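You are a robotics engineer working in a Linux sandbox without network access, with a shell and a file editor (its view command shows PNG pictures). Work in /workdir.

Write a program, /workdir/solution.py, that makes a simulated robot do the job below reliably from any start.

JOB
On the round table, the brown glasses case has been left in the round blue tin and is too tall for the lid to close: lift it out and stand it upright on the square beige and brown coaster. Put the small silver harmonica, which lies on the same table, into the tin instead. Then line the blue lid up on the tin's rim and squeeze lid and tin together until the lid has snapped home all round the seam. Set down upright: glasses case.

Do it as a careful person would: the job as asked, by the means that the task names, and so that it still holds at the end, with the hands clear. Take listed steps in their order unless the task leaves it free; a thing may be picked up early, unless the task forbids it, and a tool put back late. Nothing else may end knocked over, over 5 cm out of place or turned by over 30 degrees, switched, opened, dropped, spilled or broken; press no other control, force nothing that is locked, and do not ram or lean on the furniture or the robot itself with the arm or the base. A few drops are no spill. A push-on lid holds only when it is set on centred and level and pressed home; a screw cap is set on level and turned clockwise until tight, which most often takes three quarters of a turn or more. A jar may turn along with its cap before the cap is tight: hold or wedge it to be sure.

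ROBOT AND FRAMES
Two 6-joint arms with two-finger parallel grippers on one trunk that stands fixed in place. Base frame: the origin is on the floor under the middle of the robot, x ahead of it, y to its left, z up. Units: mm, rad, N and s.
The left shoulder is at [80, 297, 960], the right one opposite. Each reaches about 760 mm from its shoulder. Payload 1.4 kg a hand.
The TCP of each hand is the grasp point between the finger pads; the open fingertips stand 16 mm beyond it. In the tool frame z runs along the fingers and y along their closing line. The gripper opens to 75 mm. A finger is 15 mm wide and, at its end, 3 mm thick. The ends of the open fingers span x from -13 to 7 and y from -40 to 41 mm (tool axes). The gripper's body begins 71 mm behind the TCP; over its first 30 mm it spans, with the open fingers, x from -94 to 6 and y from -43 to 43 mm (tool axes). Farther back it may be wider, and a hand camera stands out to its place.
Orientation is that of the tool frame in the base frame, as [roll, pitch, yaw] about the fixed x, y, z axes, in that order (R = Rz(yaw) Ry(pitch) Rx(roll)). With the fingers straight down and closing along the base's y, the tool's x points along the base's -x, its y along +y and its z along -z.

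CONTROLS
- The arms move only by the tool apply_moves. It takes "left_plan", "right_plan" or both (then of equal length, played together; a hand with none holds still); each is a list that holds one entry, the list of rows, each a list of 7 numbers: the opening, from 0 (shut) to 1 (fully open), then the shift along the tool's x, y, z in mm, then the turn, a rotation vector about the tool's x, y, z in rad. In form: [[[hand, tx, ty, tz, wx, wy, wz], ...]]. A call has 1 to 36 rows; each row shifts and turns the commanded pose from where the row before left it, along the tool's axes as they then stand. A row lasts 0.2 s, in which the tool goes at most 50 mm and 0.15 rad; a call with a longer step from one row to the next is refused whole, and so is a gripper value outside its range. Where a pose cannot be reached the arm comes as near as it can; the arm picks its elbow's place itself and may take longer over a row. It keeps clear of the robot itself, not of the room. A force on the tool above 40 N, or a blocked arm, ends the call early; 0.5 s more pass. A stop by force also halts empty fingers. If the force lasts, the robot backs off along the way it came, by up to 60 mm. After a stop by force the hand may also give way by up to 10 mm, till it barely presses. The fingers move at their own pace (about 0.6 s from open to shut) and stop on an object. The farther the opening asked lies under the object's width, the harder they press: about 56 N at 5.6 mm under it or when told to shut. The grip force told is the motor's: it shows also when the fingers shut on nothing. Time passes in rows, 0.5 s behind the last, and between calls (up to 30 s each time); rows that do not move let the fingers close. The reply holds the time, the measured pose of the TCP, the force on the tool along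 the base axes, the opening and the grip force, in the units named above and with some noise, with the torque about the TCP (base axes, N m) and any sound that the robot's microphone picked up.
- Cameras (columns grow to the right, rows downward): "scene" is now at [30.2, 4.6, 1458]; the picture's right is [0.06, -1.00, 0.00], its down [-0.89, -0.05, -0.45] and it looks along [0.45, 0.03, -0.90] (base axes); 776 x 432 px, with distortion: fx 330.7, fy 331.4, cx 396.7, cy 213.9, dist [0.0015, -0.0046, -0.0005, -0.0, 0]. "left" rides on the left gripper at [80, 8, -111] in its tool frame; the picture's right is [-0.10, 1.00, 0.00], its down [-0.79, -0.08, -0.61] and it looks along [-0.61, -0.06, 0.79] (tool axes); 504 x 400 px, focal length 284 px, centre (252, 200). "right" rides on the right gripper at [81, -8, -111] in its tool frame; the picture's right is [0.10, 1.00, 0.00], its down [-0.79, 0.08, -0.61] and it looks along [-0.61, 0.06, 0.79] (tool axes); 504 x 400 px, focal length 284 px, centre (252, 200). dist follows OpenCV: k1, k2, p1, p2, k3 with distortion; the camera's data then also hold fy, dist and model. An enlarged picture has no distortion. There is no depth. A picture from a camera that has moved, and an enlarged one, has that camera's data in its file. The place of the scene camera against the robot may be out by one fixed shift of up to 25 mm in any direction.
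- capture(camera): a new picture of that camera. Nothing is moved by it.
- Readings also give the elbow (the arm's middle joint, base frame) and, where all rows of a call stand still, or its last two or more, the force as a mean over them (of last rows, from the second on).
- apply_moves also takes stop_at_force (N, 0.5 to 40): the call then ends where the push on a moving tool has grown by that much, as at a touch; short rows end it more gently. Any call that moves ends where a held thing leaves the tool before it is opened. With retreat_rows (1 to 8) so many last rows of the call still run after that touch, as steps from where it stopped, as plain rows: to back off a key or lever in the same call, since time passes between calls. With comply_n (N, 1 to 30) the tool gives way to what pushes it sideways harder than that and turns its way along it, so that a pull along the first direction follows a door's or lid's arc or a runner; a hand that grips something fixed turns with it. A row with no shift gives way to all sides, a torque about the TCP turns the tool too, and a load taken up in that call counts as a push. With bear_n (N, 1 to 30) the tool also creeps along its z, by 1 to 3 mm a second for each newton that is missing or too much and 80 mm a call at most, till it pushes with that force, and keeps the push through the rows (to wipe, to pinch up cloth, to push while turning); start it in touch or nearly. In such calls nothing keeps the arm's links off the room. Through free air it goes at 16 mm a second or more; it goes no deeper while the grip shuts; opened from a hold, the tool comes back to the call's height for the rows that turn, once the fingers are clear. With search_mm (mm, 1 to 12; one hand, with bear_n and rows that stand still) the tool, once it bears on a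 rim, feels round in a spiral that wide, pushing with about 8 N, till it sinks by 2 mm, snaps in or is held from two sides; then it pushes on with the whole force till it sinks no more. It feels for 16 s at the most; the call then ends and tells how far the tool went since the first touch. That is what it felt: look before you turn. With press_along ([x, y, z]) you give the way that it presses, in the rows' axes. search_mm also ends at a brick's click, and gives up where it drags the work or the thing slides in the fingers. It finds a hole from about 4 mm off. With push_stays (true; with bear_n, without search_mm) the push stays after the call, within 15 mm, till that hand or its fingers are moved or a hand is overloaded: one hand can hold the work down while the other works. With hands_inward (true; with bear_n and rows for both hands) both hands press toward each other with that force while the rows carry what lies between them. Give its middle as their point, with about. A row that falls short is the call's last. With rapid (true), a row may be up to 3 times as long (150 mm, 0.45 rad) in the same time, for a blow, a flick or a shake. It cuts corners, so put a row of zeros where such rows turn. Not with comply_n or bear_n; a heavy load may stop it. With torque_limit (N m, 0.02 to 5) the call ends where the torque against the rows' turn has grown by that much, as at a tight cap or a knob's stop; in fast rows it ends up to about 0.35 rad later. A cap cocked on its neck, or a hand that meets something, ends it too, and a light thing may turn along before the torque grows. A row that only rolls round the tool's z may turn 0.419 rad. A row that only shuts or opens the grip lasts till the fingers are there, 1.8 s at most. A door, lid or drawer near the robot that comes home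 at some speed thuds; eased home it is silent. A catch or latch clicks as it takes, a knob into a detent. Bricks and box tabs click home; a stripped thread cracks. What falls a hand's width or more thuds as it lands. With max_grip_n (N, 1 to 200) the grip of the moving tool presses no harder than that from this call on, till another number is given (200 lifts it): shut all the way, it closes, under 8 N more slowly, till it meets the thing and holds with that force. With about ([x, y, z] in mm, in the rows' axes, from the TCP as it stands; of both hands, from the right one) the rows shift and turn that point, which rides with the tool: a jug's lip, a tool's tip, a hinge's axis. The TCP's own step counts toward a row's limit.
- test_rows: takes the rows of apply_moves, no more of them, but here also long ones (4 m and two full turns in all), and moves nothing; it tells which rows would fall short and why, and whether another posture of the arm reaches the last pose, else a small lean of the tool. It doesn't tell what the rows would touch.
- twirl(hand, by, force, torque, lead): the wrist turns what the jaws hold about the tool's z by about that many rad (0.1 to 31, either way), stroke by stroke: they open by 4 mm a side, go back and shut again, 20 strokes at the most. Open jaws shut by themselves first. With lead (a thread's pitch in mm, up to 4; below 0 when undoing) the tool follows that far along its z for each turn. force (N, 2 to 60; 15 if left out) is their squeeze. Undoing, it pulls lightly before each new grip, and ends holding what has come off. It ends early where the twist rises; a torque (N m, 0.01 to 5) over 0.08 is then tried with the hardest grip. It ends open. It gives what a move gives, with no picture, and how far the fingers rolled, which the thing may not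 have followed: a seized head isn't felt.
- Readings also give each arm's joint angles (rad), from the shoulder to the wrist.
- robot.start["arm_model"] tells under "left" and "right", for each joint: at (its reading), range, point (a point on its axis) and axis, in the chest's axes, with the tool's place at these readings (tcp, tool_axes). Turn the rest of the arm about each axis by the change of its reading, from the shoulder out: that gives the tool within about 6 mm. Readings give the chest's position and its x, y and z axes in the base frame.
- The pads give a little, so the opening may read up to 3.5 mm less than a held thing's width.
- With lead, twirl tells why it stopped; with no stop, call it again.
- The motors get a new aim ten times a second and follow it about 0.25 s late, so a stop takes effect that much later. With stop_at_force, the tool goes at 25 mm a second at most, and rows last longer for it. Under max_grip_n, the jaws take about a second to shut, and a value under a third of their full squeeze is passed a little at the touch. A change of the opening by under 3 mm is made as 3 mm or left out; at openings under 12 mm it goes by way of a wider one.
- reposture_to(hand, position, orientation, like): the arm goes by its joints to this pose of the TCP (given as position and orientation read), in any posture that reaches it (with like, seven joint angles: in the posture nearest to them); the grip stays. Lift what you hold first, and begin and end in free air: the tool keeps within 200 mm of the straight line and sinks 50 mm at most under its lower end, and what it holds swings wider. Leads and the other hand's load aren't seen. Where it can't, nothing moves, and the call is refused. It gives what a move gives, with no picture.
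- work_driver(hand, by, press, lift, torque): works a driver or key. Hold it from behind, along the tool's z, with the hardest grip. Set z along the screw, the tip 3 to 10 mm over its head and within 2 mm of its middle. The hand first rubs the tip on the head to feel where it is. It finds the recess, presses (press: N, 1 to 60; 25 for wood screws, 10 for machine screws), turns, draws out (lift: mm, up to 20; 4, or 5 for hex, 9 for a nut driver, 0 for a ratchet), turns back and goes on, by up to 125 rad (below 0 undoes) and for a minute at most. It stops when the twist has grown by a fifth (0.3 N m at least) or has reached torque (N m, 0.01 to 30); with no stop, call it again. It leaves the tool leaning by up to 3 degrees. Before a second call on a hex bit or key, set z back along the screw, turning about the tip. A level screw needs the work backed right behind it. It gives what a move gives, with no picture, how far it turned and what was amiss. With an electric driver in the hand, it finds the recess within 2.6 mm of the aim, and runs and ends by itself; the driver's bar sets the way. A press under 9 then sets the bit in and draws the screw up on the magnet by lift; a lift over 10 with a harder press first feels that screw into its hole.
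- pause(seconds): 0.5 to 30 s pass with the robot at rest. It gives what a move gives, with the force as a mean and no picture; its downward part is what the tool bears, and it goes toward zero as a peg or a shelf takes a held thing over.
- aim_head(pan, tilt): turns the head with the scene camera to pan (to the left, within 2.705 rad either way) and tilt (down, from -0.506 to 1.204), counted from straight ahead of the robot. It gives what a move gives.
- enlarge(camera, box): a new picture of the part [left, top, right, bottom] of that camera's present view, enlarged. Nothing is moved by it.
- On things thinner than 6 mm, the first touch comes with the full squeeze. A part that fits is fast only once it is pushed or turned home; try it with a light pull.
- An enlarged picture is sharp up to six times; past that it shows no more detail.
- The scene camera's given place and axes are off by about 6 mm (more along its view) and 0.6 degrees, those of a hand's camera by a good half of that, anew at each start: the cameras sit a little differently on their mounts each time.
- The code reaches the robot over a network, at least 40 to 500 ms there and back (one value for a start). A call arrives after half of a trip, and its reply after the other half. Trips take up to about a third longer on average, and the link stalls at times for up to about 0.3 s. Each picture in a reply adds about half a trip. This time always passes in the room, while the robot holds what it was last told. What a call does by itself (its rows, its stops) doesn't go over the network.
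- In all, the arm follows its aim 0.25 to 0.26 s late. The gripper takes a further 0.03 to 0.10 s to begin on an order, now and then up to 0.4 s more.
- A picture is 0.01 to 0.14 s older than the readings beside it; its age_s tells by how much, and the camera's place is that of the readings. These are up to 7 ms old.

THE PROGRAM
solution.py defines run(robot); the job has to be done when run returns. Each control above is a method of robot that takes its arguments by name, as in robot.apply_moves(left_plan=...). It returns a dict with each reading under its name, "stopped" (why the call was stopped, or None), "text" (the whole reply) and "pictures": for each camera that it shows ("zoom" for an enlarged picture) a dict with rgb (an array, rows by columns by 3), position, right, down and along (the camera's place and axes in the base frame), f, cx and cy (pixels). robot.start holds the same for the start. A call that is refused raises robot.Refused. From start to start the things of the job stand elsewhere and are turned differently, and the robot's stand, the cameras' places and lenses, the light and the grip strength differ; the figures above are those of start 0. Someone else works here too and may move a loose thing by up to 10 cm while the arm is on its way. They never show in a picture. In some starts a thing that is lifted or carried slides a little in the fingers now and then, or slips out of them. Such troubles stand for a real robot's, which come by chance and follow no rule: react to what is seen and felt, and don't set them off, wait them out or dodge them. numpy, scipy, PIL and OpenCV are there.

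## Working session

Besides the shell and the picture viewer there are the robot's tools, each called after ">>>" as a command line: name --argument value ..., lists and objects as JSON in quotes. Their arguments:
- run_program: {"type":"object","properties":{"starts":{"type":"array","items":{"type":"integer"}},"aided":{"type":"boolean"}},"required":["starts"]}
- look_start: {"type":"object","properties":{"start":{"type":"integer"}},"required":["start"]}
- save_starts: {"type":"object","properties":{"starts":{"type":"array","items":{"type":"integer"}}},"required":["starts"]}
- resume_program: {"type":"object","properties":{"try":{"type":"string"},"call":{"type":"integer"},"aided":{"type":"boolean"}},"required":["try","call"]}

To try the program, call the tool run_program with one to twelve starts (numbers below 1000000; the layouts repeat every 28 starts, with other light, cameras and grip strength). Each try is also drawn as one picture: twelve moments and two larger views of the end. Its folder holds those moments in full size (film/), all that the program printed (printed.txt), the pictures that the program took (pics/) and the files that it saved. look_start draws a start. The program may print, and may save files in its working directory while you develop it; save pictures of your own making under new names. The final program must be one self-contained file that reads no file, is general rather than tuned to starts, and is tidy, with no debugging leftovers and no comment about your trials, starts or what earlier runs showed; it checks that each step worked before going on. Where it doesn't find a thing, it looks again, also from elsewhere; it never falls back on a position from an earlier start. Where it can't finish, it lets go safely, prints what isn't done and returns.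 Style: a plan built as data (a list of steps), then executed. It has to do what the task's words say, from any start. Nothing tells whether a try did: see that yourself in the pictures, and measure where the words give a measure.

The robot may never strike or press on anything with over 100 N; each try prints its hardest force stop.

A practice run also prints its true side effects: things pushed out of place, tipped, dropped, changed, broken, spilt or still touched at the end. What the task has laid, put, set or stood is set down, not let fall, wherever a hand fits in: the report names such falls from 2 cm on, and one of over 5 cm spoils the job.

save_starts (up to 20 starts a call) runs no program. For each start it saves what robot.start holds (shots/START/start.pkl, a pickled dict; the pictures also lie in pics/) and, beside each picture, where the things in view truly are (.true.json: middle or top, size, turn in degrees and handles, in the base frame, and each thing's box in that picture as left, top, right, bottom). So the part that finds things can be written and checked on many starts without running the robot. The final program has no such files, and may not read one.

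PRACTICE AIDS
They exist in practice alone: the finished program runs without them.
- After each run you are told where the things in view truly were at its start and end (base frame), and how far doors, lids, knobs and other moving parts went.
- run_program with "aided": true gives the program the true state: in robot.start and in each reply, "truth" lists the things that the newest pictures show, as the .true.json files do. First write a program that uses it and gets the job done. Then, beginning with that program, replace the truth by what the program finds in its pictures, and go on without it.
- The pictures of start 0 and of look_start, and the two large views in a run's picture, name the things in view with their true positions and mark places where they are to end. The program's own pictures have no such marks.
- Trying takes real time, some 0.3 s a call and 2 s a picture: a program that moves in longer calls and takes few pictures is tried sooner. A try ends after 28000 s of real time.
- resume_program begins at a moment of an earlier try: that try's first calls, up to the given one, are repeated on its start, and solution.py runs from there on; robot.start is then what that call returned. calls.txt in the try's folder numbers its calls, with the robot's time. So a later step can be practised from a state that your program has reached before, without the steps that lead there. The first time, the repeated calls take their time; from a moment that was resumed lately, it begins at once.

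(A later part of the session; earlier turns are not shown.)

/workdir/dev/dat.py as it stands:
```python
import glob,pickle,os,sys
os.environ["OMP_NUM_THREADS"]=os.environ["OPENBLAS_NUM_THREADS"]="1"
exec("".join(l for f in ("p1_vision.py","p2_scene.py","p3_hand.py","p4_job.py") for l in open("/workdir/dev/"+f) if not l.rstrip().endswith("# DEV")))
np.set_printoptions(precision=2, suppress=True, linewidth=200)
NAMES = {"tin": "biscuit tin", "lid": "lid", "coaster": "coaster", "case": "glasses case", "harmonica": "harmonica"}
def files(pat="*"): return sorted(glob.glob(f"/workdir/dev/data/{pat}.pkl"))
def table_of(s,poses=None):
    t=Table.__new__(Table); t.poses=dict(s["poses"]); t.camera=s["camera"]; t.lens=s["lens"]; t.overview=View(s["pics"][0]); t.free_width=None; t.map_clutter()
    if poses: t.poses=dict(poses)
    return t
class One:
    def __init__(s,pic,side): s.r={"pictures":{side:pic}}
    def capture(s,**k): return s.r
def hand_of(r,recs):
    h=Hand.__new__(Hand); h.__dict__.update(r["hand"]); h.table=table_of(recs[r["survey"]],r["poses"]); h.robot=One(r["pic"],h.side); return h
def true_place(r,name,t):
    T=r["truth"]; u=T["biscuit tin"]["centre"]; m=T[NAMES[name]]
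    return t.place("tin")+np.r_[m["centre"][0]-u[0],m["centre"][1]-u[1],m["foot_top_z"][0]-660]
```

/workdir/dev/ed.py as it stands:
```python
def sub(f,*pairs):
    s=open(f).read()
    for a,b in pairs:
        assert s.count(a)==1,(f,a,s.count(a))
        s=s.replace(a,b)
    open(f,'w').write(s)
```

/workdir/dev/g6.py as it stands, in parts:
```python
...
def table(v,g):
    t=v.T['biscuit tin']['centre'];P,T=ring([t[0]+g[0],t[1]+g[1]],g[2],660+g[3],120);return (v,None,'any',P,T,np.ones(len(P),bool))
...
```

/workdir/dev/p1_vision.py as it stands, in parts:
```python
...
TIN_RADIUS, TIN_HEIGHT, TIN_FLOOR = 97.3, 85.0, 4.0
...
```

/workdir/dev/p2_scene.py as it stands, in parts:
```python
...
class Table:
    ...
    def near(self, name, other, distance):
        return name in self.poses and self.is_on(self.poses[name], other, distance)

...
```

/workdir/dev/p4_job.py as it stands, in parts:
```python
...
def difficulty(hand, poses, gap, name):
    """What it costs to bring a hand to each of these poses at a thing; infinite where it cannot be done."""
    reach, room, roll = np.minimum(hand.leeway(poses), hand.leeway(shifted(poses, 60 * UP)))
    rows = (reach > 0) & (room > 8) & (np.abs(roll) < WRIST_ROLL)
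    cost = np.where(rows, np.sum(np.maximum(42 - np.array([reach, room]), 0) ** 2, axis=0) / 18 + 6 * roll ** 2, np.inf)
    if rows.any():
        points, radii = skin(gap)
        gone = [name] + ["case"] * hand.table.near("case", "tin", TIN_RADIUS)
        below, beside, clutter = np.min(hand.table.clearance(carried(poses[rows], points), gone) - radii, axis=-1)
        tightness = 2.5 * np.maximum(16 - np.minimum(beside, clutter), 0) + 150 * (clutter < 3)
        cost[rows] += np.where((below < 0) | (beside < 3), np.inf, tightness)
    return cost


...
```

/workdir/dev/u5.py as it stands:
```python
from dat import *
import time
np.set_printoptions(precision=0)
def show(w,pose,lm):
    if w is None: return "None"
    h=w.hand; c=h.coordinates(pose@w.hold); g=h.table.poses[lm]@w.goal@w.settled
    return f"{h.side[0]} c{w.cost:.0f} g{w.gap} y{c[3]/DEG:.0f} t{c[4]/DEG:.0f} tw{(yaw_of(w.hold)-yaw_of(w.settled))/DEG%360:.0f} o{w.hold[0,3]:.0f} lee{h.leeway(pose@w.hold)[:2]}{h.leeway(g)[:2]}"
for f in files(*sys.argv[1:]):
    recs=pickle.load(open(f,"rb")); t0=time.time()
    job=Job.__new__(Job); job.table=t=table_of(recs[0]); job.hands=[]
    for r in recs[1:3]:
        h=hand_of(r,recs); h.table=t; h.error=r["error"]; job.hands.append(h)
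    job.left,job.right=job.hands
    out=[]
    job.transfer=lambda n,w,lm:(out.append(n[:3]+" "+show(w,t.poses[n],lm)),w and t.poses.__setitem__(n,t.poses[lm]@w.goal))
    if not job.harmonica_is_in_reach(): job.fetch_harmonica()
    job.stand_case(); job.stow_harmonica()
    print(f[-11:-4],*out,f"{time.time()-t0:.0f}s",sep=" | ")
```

```bash
cd /workdir/dev; python3 - <<'E'
from ed import sub
sub("p4_job.py",('gone = [name] + ["case"] * hand.table.near("case", "tin", TIN_RADIUS)','gone = [name, "case"] if hand.table.near("case", "tin", TIN_RADIUS) else [name]'))
E
python3 u5.py
```

```text
_start2 | har r c69 g74 y62 t45 tw350 o-16 lee[ 34. 280.][213.  92.] | cas l c34 g74 y-89 t0 tw0 o0 lee[210. 189.][ 50. 297.] | har l c12 g58 y-80 t10 tw0 o11 lee[215.  77.][224.  73.] | 3s
_start3 | har r c37 g74 y29 t30 tw0 o-4 lee[ 47. 263.][179.  62.] | cas l c38 g74 y-89 t25 tw0 o3 lee[153. 247.][ 48. 248.] | har l c14 g58 y0 t10 tw0 o-11 lee[62. 89.][153. 130.] | 3s
_start4 | har r c45 g74 y-1 t35 tw0 o-5 lee[ 38. 248.][201.  53.] | cas l c39 g74 y-88 t25 tw0 o3 lee[151. 245.][ 42. 251.] | har l c14 g58 y0 t10 tw0 o-11 lee[55. 94.][149. 133.] | 3s
_start5 | har r c220 g74 y30 t45 tw330 o-45 lee[  1. 290.][175.  64.] | cas l c51 g74 y-89 t30 tw0 o4 lee[101. 298.][ 44. 289.] | har l c13 g58 y0 t10 tw0 o-11 lee[ 64. 136.][116. 177.] | 3s
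_start6 | har r c70 g74 y66 t40 tw340 o-5 lee[ 32. 264.][206. 105.] | cas l c36 g74 y-89 t25 tw0 o3 lee[175. 230.][ 62. 243.] | har l c15 g58 y-100 t10 tw0 o11 lee[157. 127.][170. 121.] | 3s
_start7 | har r c50 g74 y-2 t40 tw0 o-5 lee[ 40. 225.][212.  52.] | cas l c37 g74 y-89 t25 tw0 o3 lee[162. 239.][ 49. 246.] | har l c15 g58 y-0 t10 tw0 o-11 lee[58. 87.][158. 126.] | 3s
start10 | har l c51 g74 y-50 t35 tw20 o4 lee[ 41. 216.][219.  74.] | cas l c37 g74 y-90 t25 tw0 o3 lee[172. 233.][ 61. 242.] | har l c11 g58 y-60 t10 tw0 o11 lee[126.  88.][169. 122.] | 3s
start11 | cas l c34 g74 y90 t-0 tw0 o0 lee[211. 186.][ 57. 302.] | har l c32 g74 y-24 t35 tw0 o15 lee[ 43. 233.][305.  62.] | 0s
start12 | har r c77 g74 y74 t45 tw340 o-5 lee[ 33. 305.][184. 100.] | cas l c61 g74 y-89 t30 tw0 o4 lee[113. 293.][ 29. 288.] | har l c15 g58 y-0 t15 tw0 o-12 lee[ 45. 126.][136. 166.] | 3s
start13 | har r c54 g74 y2 t40 tw10 o5 lee[ 39. 268.][164. 109.] | cas l c53 g74 y-89 t30 tw0 o4 lee[112. 292.][ 36. 284.] | har l c15 g58 y0 t10 tw0 o11 lee[ 39. 135.][116. 173.] | 3s
start14 | har r c32 g74 y68 t25 tw0 o-3 lee[ 48. 245.][199.  52.] | cas l c37 g74 y-90 t25 tw0 o3 lee[220. 183.][102. 193.] | har l c14 g58 y-100 t10 tw0 o11 lee[188.  86.][213.  86.] | 3s
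start15 | har r c55 g74 y65 t35 tw350 o-5 lee[ 32. 312.][190.  61.] | cas l c39 g74 y-89 t25 tw0 o3 lee[166. 239.][ 64. 244.] | har l c14 g58 y-0 t10 tw0 o-11 lee[71. 83.][170. 123.] | 3s
_start8 | har r c63 g74 y29 t45 tw0 o-16 lee[ 35. 279.][195.  85.] | cas l c49 g74 y-88 t30 tw0 o4 lee[124. 281.][ 39. 285.] | har l c16 g58 y0 t10 tw0 o-11 lee[ 38. 131.][124. 170.] | 3s
_start9 | har r c37 g74 y75 t25 tw0 o-3 lee[ 40. 276.][156.  70.] | cas l c42 g74 y-89 t25 tw0 o3 lee[140. 256.][ 38. 254.] | har l c14 g58 y0 t10 tw0 o-11 lee[53. 97.][143. 137.] | 3s
```

```bash
cd /workdir/dev; wc -l p*.py dbg.py; cat build.sh; cat p4_job.py
```

```text
  390 p1_vision.py
  254 p2_scene.py
  296 p3_hand.py
  278 p4_job.py
   93 dbg.py
 1311 total
#!/bin/bash
# ./build.sh dbg.py [eN.py] -> dev build;  ./build.sh -> clean build
cd /workdir/dev
if [ $# -eq 0 ]; then cat p1_vision.py p2_scene.py p3_hand.py p4_job.py | grep -v '# DEV$' > ../solution.py
else cat p1_vision.py p2_scene.py p3_hand.py p4_job.py "$@" > ../solution.py; fi
python3 -m py_compile ../solution.py


# ---------------------------------------------------------------------------- planning

# A way to move a thing: the hand's pose and finger gap as it takes it, both in the thing's frame,
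# the hand's pose in that frame once the thing lies square in the fingers, and the goal in a landmark's frame.
Transfer = namedtuple("Transfer", "cost hand hold gap settled goal")
OPEN_GAPS = {"case": (74, 60), "harmonica": (74, 58, 44), "lid": (50,)}
RELEASE_GAP = 24


def holds(name, gap):
    """Ways to take hold of a thing, each as taken and as settled in the fingers, with its awkwardness."""
    tips, *choices = {
        "case": (42.0, (0, 180), [0], range(0, 41, 5), [0]),
        "harmonica": (4.5, (0, 180), range(-40, 41, 10), range(-10, 51, 5), range(-30, 31, 10)),
        "lid": (LID_TOP + 3.5, range(0, 360, 15), [0], range(0, 31, 5), [0])}[name]
    yaw, offset, tilt, twist = (grid.ravel() for grid in np.meshgrid(*choices))
    taken, settled = (hand_pose((0, 0, 0), heading * DEG, tilt * DEG) for heading in (yaw + twist, yaw))
    for poses in (taken, settled):
        lowest = carried(poses, FINGER_END)[..., 2].min(1)
        poses[:, :3, 3] = np.outer(offset, [1, 0, 0]) - 8 * FLAT * poses[:, :3, 2] + np.outer(tips - lowest, UP)
    spare = gap - GRIP_WIDTHS[name] / np.cos(twist * DEG) - 35 * np.tan(np.abs(twist) * DEG)
    cost = 0.02 * (offset ** 2 + twist ** 2 + 0.6 * tilt ** 2) + 0.3 * np.abs([offset, twist, tilt]).sum(0) + np.maximum(26 - spare, 0)
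    return taken, settled, np.where(spare > 15, cost, np.inf)


def difficulty(hand, poses, gap, name):
    """What it costs to bring a hand to each of these poses at a thing; infinite where it cannot be done."""
    reach, room, roll = np.minimum(hand.leeway(poses), hand.leeway(shifted(poses, 60 * UP)))
    rows = (reach > 0) & (room > 8) & (np.abs(roll) < WRIST_ROLL)
    cost = np.where(rows, np.sum(np.maximum(42 - np.array([reach, room]), 0) ** 2, axis=0) / 18 + 6 * roll ** 2, np.inf)
    if rows.any():
        points, radii = skin(gap)
        gone = [name, "case"] if hand.table.near("case", "tin", TIN_RADIUS) else [name]
        below, beside, clutter = np.min(hand.table.clearance(carried(poses[rows], points), gone) - radii, axis=-1)
        tightness = 2.5 * np.maximum(16 - np.minimum(beside, clutter), 0) + 150 * (clutter < 3)
        cost[rows] += np.where((below < 0) | (beside < 3), np.inf, tightness)
    return cost


def plan_transfer(hands, name, pose, landmark, goals):
    """The easiest way to move a thing from a pose to one of the goals, given with their costs; or None."""
    best, release = None, GRIP_WIDTHS[name] + RELEASE_GAP
    for hand in hands:
        for gap in OPEN_GAPS[name]:
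            taken, settled, cost = holds(name, gap)
            rows = np.isfinite(cost)
            cost[rows] += difficulty(hand, pose @ taken[rows], gap, name)
            rows = [k for k in np.argsort(cost)[:60] if np.isfinite(cost[k])]
            for goal, extra in goals if rows else []:
                total = cost[rows] + extra + difficulty(hand, hand.table.poses[landmark] @ goal @ settled[rows], release, name)
                if total.min() < (best.cost if best else np.inf):
                    k = rows[np.argmin(total)]
                    best = Transfer(total.min(), hand, taken[k], gap, settled[k], goal)
    return best


COASTER_GOALS = [(standing(COASTER_HEIGHT * UP, yaw * DEG), 0) for yaw in range(0, 360, 90)]
FLOOR_GOALS = [(standing(TIN_FLOOR * UP, yaw * DEG) @ frame((shift, 0, 0)), 0.1 * abs(shift))
               for yaw in range(0, 360, 30) for shift in (-18, 0, 18)]
SEAT_GOALS = [(standing(LID_SEAT * UP, yaw * DEG), 0) for yaw in range(0, 360, 15)]
LID_SPOTS = [standing((LID_TOP - 1) * UP, yaw * DEG) @ frame((0, 58, 0)) for yaw in range(0, 360, 20)]
HALF_TURN = standing((0, 0, 0), np.pi)
HOOK_TIP = 7 * DEG
EASY = 35


# ---------------------------------------------------------------------------- the job

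class Job:
    def __init__(self, robot):
        self.table = Table(robot)
        self.left, self.right = self.hands = [Hand(robot, side, self.table) for side in ("left", "right")]

    # -------- taking stock

    def survey(self):
        """With the hands out of the way, find every thing anew."""
        table = self.table
        for hand in self.hands:
            hand.park()
        if "table" not in table.poses and not any(table.find_table(*aim) for aim in HEAD_AIMS):
            table.poses = {}
            raise Trouble("the table with the tin and its lid is not to be seen")
        missing = table.survey()
        self.report(missing)  # DEV
        for hand in self.hands:
            if missing or not hand.calibrated:
                missing = self.search_with(hand, missing)
        if missing:
            raise Trouble("not found: " + ", ".join(missing))

    def search_with(self, hand, names):
        """Look for things with a hand's camera; gives those that are still missing."""
        self.look_over_table(hand)
        for name in names:
            view, camera = hand.picture(), hand.pose @ hand.mount
            self.table.note(name, self.table.sweep(name, view, camera, hand.blind_spots([(view, camera)])))
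        hand.park()
        return [name for name in names if name not in self.table.poses]

    def look_over_table(self, hand):
        bearing = hand.bearing(self.table.place("table"))
        position = SHOULDERS[hand.side] * FLAT + apply(standing((0, 0, 0), bearing), (370, 0, self.table.level + 235))
        hand.opening = 1.0
        hand.move(hand_pose(position, bearing, -6 * DEG))
        hand.look()

    def case_is_on_coaster(self):
        return self.table.near("case", "coaster", 14)

    def harmonica_is_in_tin(self):
        return self.table.near("harmonica", "tin", TIN_RADIUS - 30)

    def harmonica_is_in_reach(self):
        if self.harmonica_is_in_tin():
            return True
        way = self.plan_stowing(self.table.poses["harmonica"])
        return way is not None and (way.cost < EASY or self.table.near("harmonica", "lid", LID_RADIUS))

    def lid_is_home(self):
        return self.table.near("lid", "tin", 8) and self.left.sounds[-1:] == ["snap"]

    # -------- handling

    def approach(self, hand, landmark, goal, heights, tolerance, look):
        """Bring the hand's grip down over a goal in a landmark's frame, measuring and correcting at each height."""
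        hand.travel(shifted(self.table.poses[landmark] @ goal, heights[0] * UP) @ inv(hand.grip))
        aim = look(landmark) @ goal
        for height in heights:
            allowed = tolerance + (height - heights[-1]) / 12
            for _ in range(3):
                miss = change_between(hand.pose @ hand.grip, shifted(aim, height * UP))
                if is_small(miss * [1, 1, 0.8 if height == 0 else 0.3, 1, 1, 1], allowed):
                    break
                hand.reach(shifted(aim, height * UP) @ inv(hand.grip), allowed, step=15)
                aim = look(landmark) @ goal
            if norm(FLAT * (hand.pose @ hand.grip - aim)[:3, 3]) > allowed + 5:
                raise Trouble(f"the {hand.side} hand does not get to the {landmark}")
        return aim

    def pick(self, name, way):
        hand = way.hand
        hand.grip, hand.opening = inv(way.hold), way.gap / FULL_GAP
        over, tolerance = {"case": (60, 4.5), "harmonica": (30, 3.5), "lid": (25, 2.5)}[name]
        pose = self.approach(hand, name, np.eye(4), (over, 0), tolerance, hand.look)
        hand.set_gap(0)
        if abs(hand.gap - GRIP_WIDTHS[name]) > 8:
            raise Trouble(f"the fingers did not shut on the {name}")
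        del self.table.poses[name]
        miss = change_between(hand.grip, inv(hand.pose) @ pose)
        hand.load, hand.grip, hand.holds_firmly = name, nudged(inv(way.settled), miss * [1, 0, 1, 0, 1, 0]), True

    def set_down(self, hand, pose):
        """Lower the load until a surface holds it up, and let go."""
        goal = pose @ inv(hand.grip)
        hand.move(shifted(goal, UP), step=5)
        for _ in range(5):
            height = hand.pose[2, 3]
            hand.move(shifted(hand.pose, -4 * UP), step=3)
            if height - hand.pose[2, 3] < 1.5 or hand.pose[2, 3] < goal[2, 3] - 6:
                break
        name, hand.load = hand.load, None
        hand.set_gap(GRIP_WIDTHS[name] + RELEASE_GAP)
        self.release(hand, name, pose)

    def release(self, hand, name, pose):
        hand.move(shifted(hand.pose, 75 * UP), step=20)
        self.table.poses[name] = pose

    @contextmanager
    def holding(self, name, way):
        """Pick a thing up; if what follows goes wrong, put it back where it was."""
        if way is None:
            raise Trouble(f"there is no way to move the {name}")
        hand = way.hand
        self.pick(name, way)
        origin, error = hand.pose @ hand.grip, hand.error
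        try:
            yield hand
        except Trouble:
            if hand.load:
                hand.holds_firmly = False
                hand.travel(shifted(origin, 20 * UP) @ inv(hand.grip))
                hand.error = error
                hand.reach(shifted(origin, 20 * UP) @ inv(hand.grip), 4, step=20)
                self.set_down(hand, origin)
            raise

    def transfer(self, name, way, landmark):
        with self.holding(name, way) as hand:
            self.set_down(hand, self.approach(hand, landmark, way.goal, (45, 15), 3.5, hand.look))

    def let_go(self):
        """Open the fingers where they are, after a step has gone wrong."""
        for hand in self.hands:
            if hand.opening == 0:
                hand.load = None
                hand.set_gap(hand.gap + 25)

    # -------- the steps

    def plan_stowing(self, pose):
        return plan_transfer([self.left], "harmonica", pose, "tin", FLOOR_GOALS)

    def fetch_harmonica(self):
        """Lay the harmonica on the lid, from where the hand at the tin can take it from straight above."""
        lid = self.table.poses["lid"]
        onward = [(spot, self.plan_stowing(lid @ spot)) for spot in LID_SPOTS]
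        goals = [(spot @ flip, way.cost) for spot, way in onward if way for flip in (np.eye(4), HALF_TURN)]
        self.transfer("harmonica", plan_transfer(self.hands, "harmonica", self.table.poses["harmonica"], "lid", goals), "lid")

    def stand_case(self):
        self.transfer("case", plan_transfer(self.hands, "case", self.table.poses["case"], "coaster", COASTER_GOALS), "coaster")

    def stow_harmonica(self):
        self.transfer("harmonica", self.plan_stowing(self.table.poses["harmonica"]), "tin")

    def close_tin(self):
        way = plan_transfer([self.left], "lid", self.table.poses["lid"], "tin", SEAT_GOALS)
        with self.holding("lid", way) as hand:
            if not any(self.seat_lid(hand, way.goal) for _ in range(4)):
                raise Trouble("the lid does not go over the rim")
        hand.load = None
        hand.set_gap(KNOB_WIDTH + RELEASE_GAP)
        self.press_lid(hand)
        self.release(hand, "lid", self.table.poses["tin"] @ way.goal)

    def seat_lid(self, hand, goal):
        """Hook the near edge of the tipped lid over the rim, slide it up to the wall and let the far edge down."""
        ahead = -unit(FLAT * (self.table.poses["tin"] @ goal @ inv(hand.grip))[:3, 0])

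        def lid_at(shift, height, tip):
            return nudged(self.table.poses["tin"] @ goal, np.r_[shift * ahead + height * UP, tip * np.cross(ahead, UP)])

        self.approach(hand, "tin", inv(self.table.poses["tin"]) @ lid_at(-10, 0, HOOK_TIP), (48, 33), 2.5, hand.gauge_lid)
        for shift, height, tip in ((-8, 18, HOOK_TIP), (5, 17, HOOK_TIP), (2, -2, 0)):
            hand.move(lid_at(shift, height, tip) @ inv(hand.grip), step=3)
            hand.gauge_lid()
        off = change_between(lid_at(0, 0, 0), hand.pose @ hand.grip)
        return norm(off[:2]) < 5 and off[2] < 7 and norm(off[3:5]) < 3 * DEG

    def press_lid(self, hand):
        """Squeeze the lid onto the tin, which the table backs, harder and harder until it snaps."""
        for force in (12, 22, 30):
            hand.play(np.zeros((16, 6)), bear_n=force)
            if hand.sounds[-1:] == ["snap"]:
                break


HEAD_AIMS = [(0.25, 1.05), (0.0, 0.95), (0.5, 0.95), (0.25, 1.2), (-0.3, 1.05)]
ROUNDS = 14

Step = namedtuple("Step", "title is_done action")
PLAN = [
    Step("bring the harmonica within reach of the hand at the tin", Job.harmonica_is_in_reach, Job.fetch_harmonica),
    Step("stand the glasses case on the coaster", Job.case_is_on_coaster, Job.stand_case),
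    Step("lay the harmonica in the tin", Job.harmonica_is_in_tin, Job.stow_harmonica),
    Step("line the lid up and press it home", Job.lid_is_home, Job.close_tin),
]


def run(robot):
    """Look at the table, do the first step that is not done, and look again, until none is left."""
    job, left_to_do = Job(robot), PLAN
    for rounds_left in range(ROUNDS, -1, -1):
        try:
            job.let_go()
            job.survey()
            left_to_do = [step for step in PLAN if not step.is_done(job)]
            if not left_to_do or not rounds_left:
                break
            print("Next:", left_to_do[0].title)
            left_to_do[0].action(job)
        except Trouble as trouble:
            print("Trouble:", trouble)
    print("Not done: " + "; ".join(step.title for step in left_to_do) if left_to_do else "The job is done.")
```

```bash
cd /workdir/dev && cat p3_hand.py
```

```text
# ---------------------------------------------------------------------------- the hands

SHOULDERS = {"left": np.array([60.0, 300.0, 960.0]), "right": np.array([60.0, -300.0, 960.0])}
PARKED = {"left": (250, 420, 1020), "right": (260, -210, 980)}
WRIST_REACH, WRIST_ROLL = 506.0, 1.95
CHEST_FRONT, INWARD_SWING = 180.0, 64 * DEG
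JOINT_LAG = np.array([0.2, 0.8, 0.0, 0.2, 0.1, 0.25, 0.1]) * DEG
FINGERS_DOWN = np.diag([-1.0, 1.0, -1.0])
GRIP_WIDTHS = {"case": CASE_SIZE[1], "harmonica": HARMONICA_SIZE[1], "lid": KNOB_WIDTH}
PLANAR = np.eye(6)[[0, 1, 5]]

# The gripper in the tool frame: a finger (y counted from its inner face), the body, the camera on its arm.
FINGER_END = np.array([(6, 0, 16), (-6, 0, 16), (6, 3, 16), (-6, 3, 16)], float)
FINGER_ROOT = np.array([(6, 0, -58), (-60, 0, -58), (6, 27, -58), (-60, 27, -58)], float)
BODY = np.array([(x, y, z) for x in np.linspace(6, -94, 6) for y in np.linspace(-43, 43, 5) for z in (-71, -101)])
CAMERA_ARM = np.linspace((89, 0, -123), (10, 0, -135), 4)


def hand_pose(position, yaw=0.0, tilt=0.0, roll=0.0):
    """Fingers down, leaning by tilt toward the direction yaw and by roll to the left of it."""
    angles = np.stack(np.broadcast_arrays(yaw, roll, -np.asarray(tilt)), axis=-1)
    result = np.tile(np.eye(4), angles.shape[:-1] + (1, 1))
    result[..., :3, :3] = Rotation.from_euler("ZXY", angles).as_matrix() @ FINGERS_DOWN
    result[..., :3, 3] = position
    return result


def fingers(gap):
    points = np.linspace(FINGER_END, FINGER_ROOT, 5).reshape(-1, 3) + [0, gap / 2, 0]
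    return [points, points * [1, -1, 1]]


def skin(gap):
    """Balls that stand for the gripper: their middles in the tool frame and their radii."""
    parts = [(np.vstack(fingers(gap)), 0.0), (BODY[::2], 6.0), (CAMERA_ARM[:1], 32.0), (CAMERA_ARM[1:], 16.0)]
    return np.vstack([points for points, _ in parts]), np.hstack([[radius] * len(points) for points, radius in parts])


def carried(poses, points):
    """The places of points that ride with each of many poses."""
    return points @ np.swapaxes(poses[..., :3, :3], -1, -2) + poses[..., None, :3, 3]


class Hand:
    """One arm with its gripper and camera. Its poses are true ones, on the map of the table."""

    def __init__(self, robot, side, table):
        self.robot, self.side, self.table = robot, side, table
        self.reply = robot.start
        self.opening, self.lag = 1.0, 0 * JOINT_LAG
        self.error, self.doubt = np.zeros(6), spread(16, 3.5 * DEG)
        self.mount = inv(self.reading) @ View(robot.start["pictures"][side]).camera
        self.calibrated = False
        self.load, self.grip, self.holds_firmly = None, np.eye(4), False
        self.sounds = []

    @property
    def reading(self):
        axes = Rotation.from_euler("xyz", self.reply[self.side + "_orientation"]).as_matrix()
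        return frame(self.reply[self.side + "_position"], axes)

    @property
    def pose(self):
        return nudged(self.reading, self.error)

    @property
    def gap(self):
        return self.reply[self.side + "_finger_gap"]

    @property
    def angles(self):
        return np.array(self.reply[self.side + "_joint angles"])

    def bearing(self, position):
        """The direction from the shoulder to a position."""
        way = position - SHOULDERS[self.side]
        return np.arctan2(way[1], way[0])

    def leeway(self, poses):
        """For many poses: the reach that the arm has left, its room before the chest and the wrist's roll."""
        poses, shoulder = nudged(poses, -self.error), SHOULDERS[self.side]
        across, along = poses[..., :3, 0], poses[..., :3, 2]
        knuckle = poses[..., :3, 3] - 44.4 * across - 166 * along - shoulder
        outward = unit(knuckle * FLAT)
        sideways = np.cross(UP, outward)
        link = unit(along - sideways * np.sum(along * sideways, axis=-1, keepdims=True))
        axis = np.cross(link, sideways)
        roll = np.arctan2(np.sum(across * np.cross(axis, along), axis=-1), -np.sum(across * axis, axis=-1))
        wrist = knuckle - 74 * link
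        swing = -np.sign(shoulder[1]) * np.arctan2(outward[..., 1], outward[..., 0])
        rear = np.minimum(wrist[..., 0] + shoulder[0], carried(poses, CAMERA_ARM[:1])[..., 0, 0])
        room = np.minimum(rear - CHEST_FRONT, 400 * (INWARD_SWING - swing))
        return np.array([WRIST_REACH - norm(wrist - 20 * outward, axis=-1), room, roll])

    # -------- moving

    def coordinates(self, pose):
        """Position, yaw, tilt and roll, with the yaw counted the way the wrist can turn."""
        yaw, roll, pitch = Rotation.from_matrix(pose[:3, :3] @ FINGERS_DOWN).as_euler("ZXY")
        bearing = self.bearing(pose[:3, 3])
        return np.r_[pose[:3, 3], bearing + (yaw - bearing + np.pi) % (2 * np.pi) - np.pi, -pitch, roll]

    def path(self, start, end, step):
        """Poses from start to end that ease in and out, no more than step apart."""
        start, end = self.coordinates(start), self.coordinates(end)
        count = int(np.pi / 2 * max(norm((end - start)[:3]) / step, np.abs(end - start)[3:].sum() / 0.14)) + 4
        points = start + np.outer(np.sin(np.linspace(0, np.pi / 2, count + 1)) ** 2, end - start)
        return hand_pose(points[:, :3], *points[:, 3:].T)

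    def slopes(self):
        """How the TCP shifts and turns with each joint."""
        model = self.robot.start["arm_model"][self.side]
        link, points, axes = np.eye(4), [], []
        for point, axis, angle in zip(np.array(model["point"]), np.array(model["axis"]), self.angles - model["at"]):
            points.append(apply(link, point))
            axes.append(link[:3, :3] @ axis)
            link = link @ frame(point, turn(axis * angle)) @ frame(-point)
        return np.c_[np.cross(axes, apply(link, model["tcp"]) - points), axes].T

    def play(self, rows, **options):
        """Run rows of shifts and turns, and see to it that they ran through with the load still held."""
        before, angles = self.reading, self.angles
        for first in range(0, len(rows), 36):
            plan = [[self.opening, *map(float, row)] for row in rows[first:first + 36]]
            try:
                self.reply = self.robot.apply_moves(**{self.side + "_plan": [plan]}, **options)
            except self.robot.Refused as refusal:
                raise Trouble(f"a move was refused ({refusal})") from refusal
            self.sounds += re.findall("snap|pop", str(self.reply.get("heard")))
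            if self.reply["stopped"] or "out of reach" in self.reply["text"]:
                break
        change = change_between(before, self.reading)
        way = min(norm(change[:3]) / 200 + norm(change[3:]), 1.2)
        self.error = self.error + np.r_[np.cross(self.error[3:], 150 * (self.reading - before)[:3, 2]), 0, 0, 0]
        self.doubt = self.doubt + spread(0.8 + 3.5 * way, (0.25 + 0.7 * way) * DEG)
        self.lag = np.clip(self.lag + 2 * (self.angles - angles), -JOINT_LAG, JOINT_LAG)
        if self.load and self.gap < GRIP_WIDTHS[self.load] / 2:
            lost, self.load = self.load, None
            raise Trouble(f"the {lost} slipped out of the fingers")
        if self.reply["stopped"]:
            self.lag *= 0
            raise Trouble(f"the {self.side} arm was stopped ({self.reply['stopped']})")

    def move(self, pose, step=None):
        """Go straight to a pose. Joints that have to turn back first take up their lag."""
        goal, slopes = nudged(pose, -self.error), self.slopes()
        path = self.path(self.reading, goal, step or (30.0 if self.load else 45.0))
        weights = np.repeat([1.0, 200.0], 3)
        wanted = np.linalg.lstsq(slopes * weights[:, None], change_between(self.reading, goal) * weights, rcond=0.02)[0]
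        lag = np.clip(self.lag + 5 * wanted, -JOINT_LAG, JOINT_LAG)
        path[1:] = [nudged(point, slopes @ (lag - self.lag)) for point in path[1:]]
        self.lag = lag
        self.play([change_between(np.eye(4), inv(a) @ b) for a, b in zip(path, path[1:])])

    def reach(self, pose, tolerance, step=None):
        """Go to a pose, and make up for what the soft joints miss it by."""
        for _ in range(3):
            self.move(pose, step)
            if is_small(change_between(self.pose, pose), tolerance):
                break
            if norm(self.reply[self.side + "_contact_force"]) > 20:
                raise Trouble(f"the {self.side} hand meets something")
            step = 5.0

    def travel(self, goal):
        """Rise as far as needed to pass over everything, and go to the goal or to above it."""
        points, radii = skin(self.gap)
        if self.load:
            points, radii = np.vstack([points, apply(self.grip, SOLIDS[self.load])]), np.r_[radii, 0 * SOLIDS[self.load][:, 0]]
        for level in self.table.level + np.arange(40, 301, 10):
            start, end = (shifted(pose, max(level - pose[2, 3], 0) * UP) for pose in (self.pose, goal))
            room = np.min(self.table.clearance(carried(self.path(start, end, 20), points)) - radii, axis=(1, 2))
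            if np.all(room > (35, 35, 12)):
                break
        if start[2, 3] - self.pose[2, 3] > 5:
            self.reach(start, 10)
        if self.load == "case" and self.holds_firmly:
            self.check_case()
        self.move(end)
        if "robot's body" in self.reply["text"]:
            self.move(shifted(self.pose, (50, 0, 20)))
            self.move(end)

    def set_gap(self, gap):
        self.opening = float(np.clip(gap / FULL_GAP, 0, 1))
        self.play(np.zeros((2, 6)))

    def park(self):
        """Leave the table and the head camera's view of it."""
        goal = nudged(hand_pose(PARKED[self.side]), self.error)
        if norm((goal - self.pose)[:3, 3]) > 30:
            (self.move if self.table.free_width is None else self.travel)(goal)
        if norm((goal - self.pose)[:3, 3]) > 70:
            raise Trouble(f"the {self.side} hand does not get clear of the table")

    # -------- seeing

    def calibrate(self):
        """Correct the camera's place on the gripper by where it sees the open fingertips."""
        u, v = View(self.robot.start["pictures"][self.side]).pixels(apply(inv(self.mount), [-8, 0, 0]))
        box = [int(u - 125), int(v - 95), int(u + 125), int(v + 95)]
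        view = View(self.robot.enlarge(camera=self.side, box=box)["pictures"]["zoom"])
        mount = inv(self.reading) @ view.camera
        fit = search(lambda x: [Sighting("fingers", view, nudged(mount, x), np.eye(4))],
                     np.zeros(6), spread(3.5, 0.3 * DEG), draws=1000)
        if share(fit, "fingers") > 0.75:
            self.mount, self.calibrated = nudged(self.mount, fit.values), True

    def blind_spots(self, views):
        """A test for the points that other things, the gripper and its load hide; views are pairs with cameras."""
        covered = {}
        for view, camera in views:
            seen = inv(camera) @ self.pose
            gripper = np.any([view.mask(apply(seen, part), 5) for part in fingers(self.gap) + [BODY]], axis=0)
            load = view.mask(apply(seen @ self.grip, SOLIDS[self.load]), 4) if self.load else False
            covered[view] = gripper, gripper | load

        def hidden(sighting, points):
            view = sighting.view
            u, v = np.clip(view.pixels(apply(inv(sighting.camera), points)), 0, view.size - 1).astype(int).T
            return covered[view][sighting.name != self.load][v, u] | self.table.hidden(sighting, points)

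        return hidden

    def picture(self):
        return View(self.robot.capture(camera=self.side)["pictures"][self.side])

    def look(self, target=None):
        """Measure where the hand truly is; gives the target's pose as seen from here, if it is still in its place."""
        if not self.calibrated and self.opening == 1:
            self.calibrate()
        view, reading, poses = self.picture(), self.reading, dict(self.table.poses)
        if self.load == "case":
            self.gauge_case(view)
        hidden = self.blind_spots([(view, self.pose @ self.mount)])

        def model(x):
            camera = nudged(reading, x[..., :6]) @ self.mount
            return [Sighting(name, view, camera, nudged(pose, x[..., 6 + 3 * k:9 + 3 * k] @ PLANAR) if x.shape[-1] > 6 else pose)
                    for k, (name, pose) in enumerate(poses.items())]

        rough = search(model, self.error, self.doubt, hidden)
        slack = np.ravel([(LOOKS[name].slack, LOOKS[name].slack, 2.5 * DEG) for name in poses])
        fit = refine(model, np.r_[self.error, 0 * slack], block_diag(self.doubt, np.diag(slack ** 2)),
                     np.r_[rough.values, 0 * slack], (10, 6, 4, 3, 3), hidden)
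        self.debug(view, model(fit.values), fit, hidden)  # DEV
        borne_out = [name for name in fit.visible if share(fit, name) >= 0.8 * LOOKS[name].proof]
        if target not in borne_out and fit.visible.get(target, 0) >= 14:
            raise Trouble(f"the {target} is not where it was")
        if sum(fit.matched[name] for name in borne_out) >= 14:
            self.error, self.doubt = fit.values[:6], fit.covariance[:6, :6]
            poses = {sighting.name: sighting.pose for sighting in model(fit.values)}
        elif target is None:
            raise Trouble(f"the {self.side} hand camera does not recognise the table")
        return poses.get(target)

    def gauge_case(self, view):
        """Measure and note how far the held case has slid down in the fingers."""
        camera, held = self.pose @ self.mount, self.pose @ self.grip
        guesses = [shifted(held, -slide * UP) for slide in range(0, 49, 12)]
        found = self.table.best_of("case", view, camera, guesses, spread((2, 2, 5), 2 * DEG), (12, 8, 5, 4, 3, 3),
                                   self.blind_spots([(view, camera)]))
        slide = 0.0 if found is None else held[2, 3] - found[2, 3]
        print("    case slide", found is not None and round(slide, 1))  # DEV
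        if slide > 4:
            self.grip = inv(self.pose) @ shifted(held, -slide * UP)
        return slide

    def check_case(self):
        if self.gauge_case(self.picture()) > 14:
            raise Trouble("the case has slid too far down in the fingers to be carried")

    def gauge_lid(self, target="tin"):
        """Measure the held lid with both cameras, in the fingers and against the target; gives the target's pose."""
        reading, grip, head, below = self.reading, self.grip, self.table.camera, self.table.poses[target]
        near, far = self.picture(), self.table.picture(below[:3, 3] + 70 * UP, LOOKS[target].reach + 15)
        hidden = self.blind_spots([(near, self.pose @ self.mount), (far, head)])

        def model(x):
            hand = nudged(reading, x[..., :6])
            lid = hand @ nudged(np.eye(4), x[..., 6:12]) @ grip
            return [Sighting("lid", near, hand @ self.mount, lid), Sighting("lid", far, head, lid),
                    Sighting(target, far, head, nudged(below, x[..., 12:] @ PLANAR[:2]))]

        doubt = block_diag(self.doubt + spread(1, 0.3 * DEG), spread(1.5, 2.5 * DEG), 3.0 ** 2 * np.eye(2))
        fit = search(model, np.r_[self.error, np.zeros(8)], doubt, hidden, draws=1500)
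        self.debug(near, model(fit.values), fit, hidden, far)  # DEV
        for name in ("lid", target):
            if share(fit, name) < 0.8 * LOOKS[name].proof:
                raise Trouble(f"the {name} is not seen where it should be")
        self.error, self.doubt = fit.values[:6], fit.covariance[:6, :6]
        self.grip = nudged(np.eye(4), fit.values[6:12]) @ grip
        self.table.poses[target] = model(fit.values)[-1].pose
        return self.table.poses[target]
```

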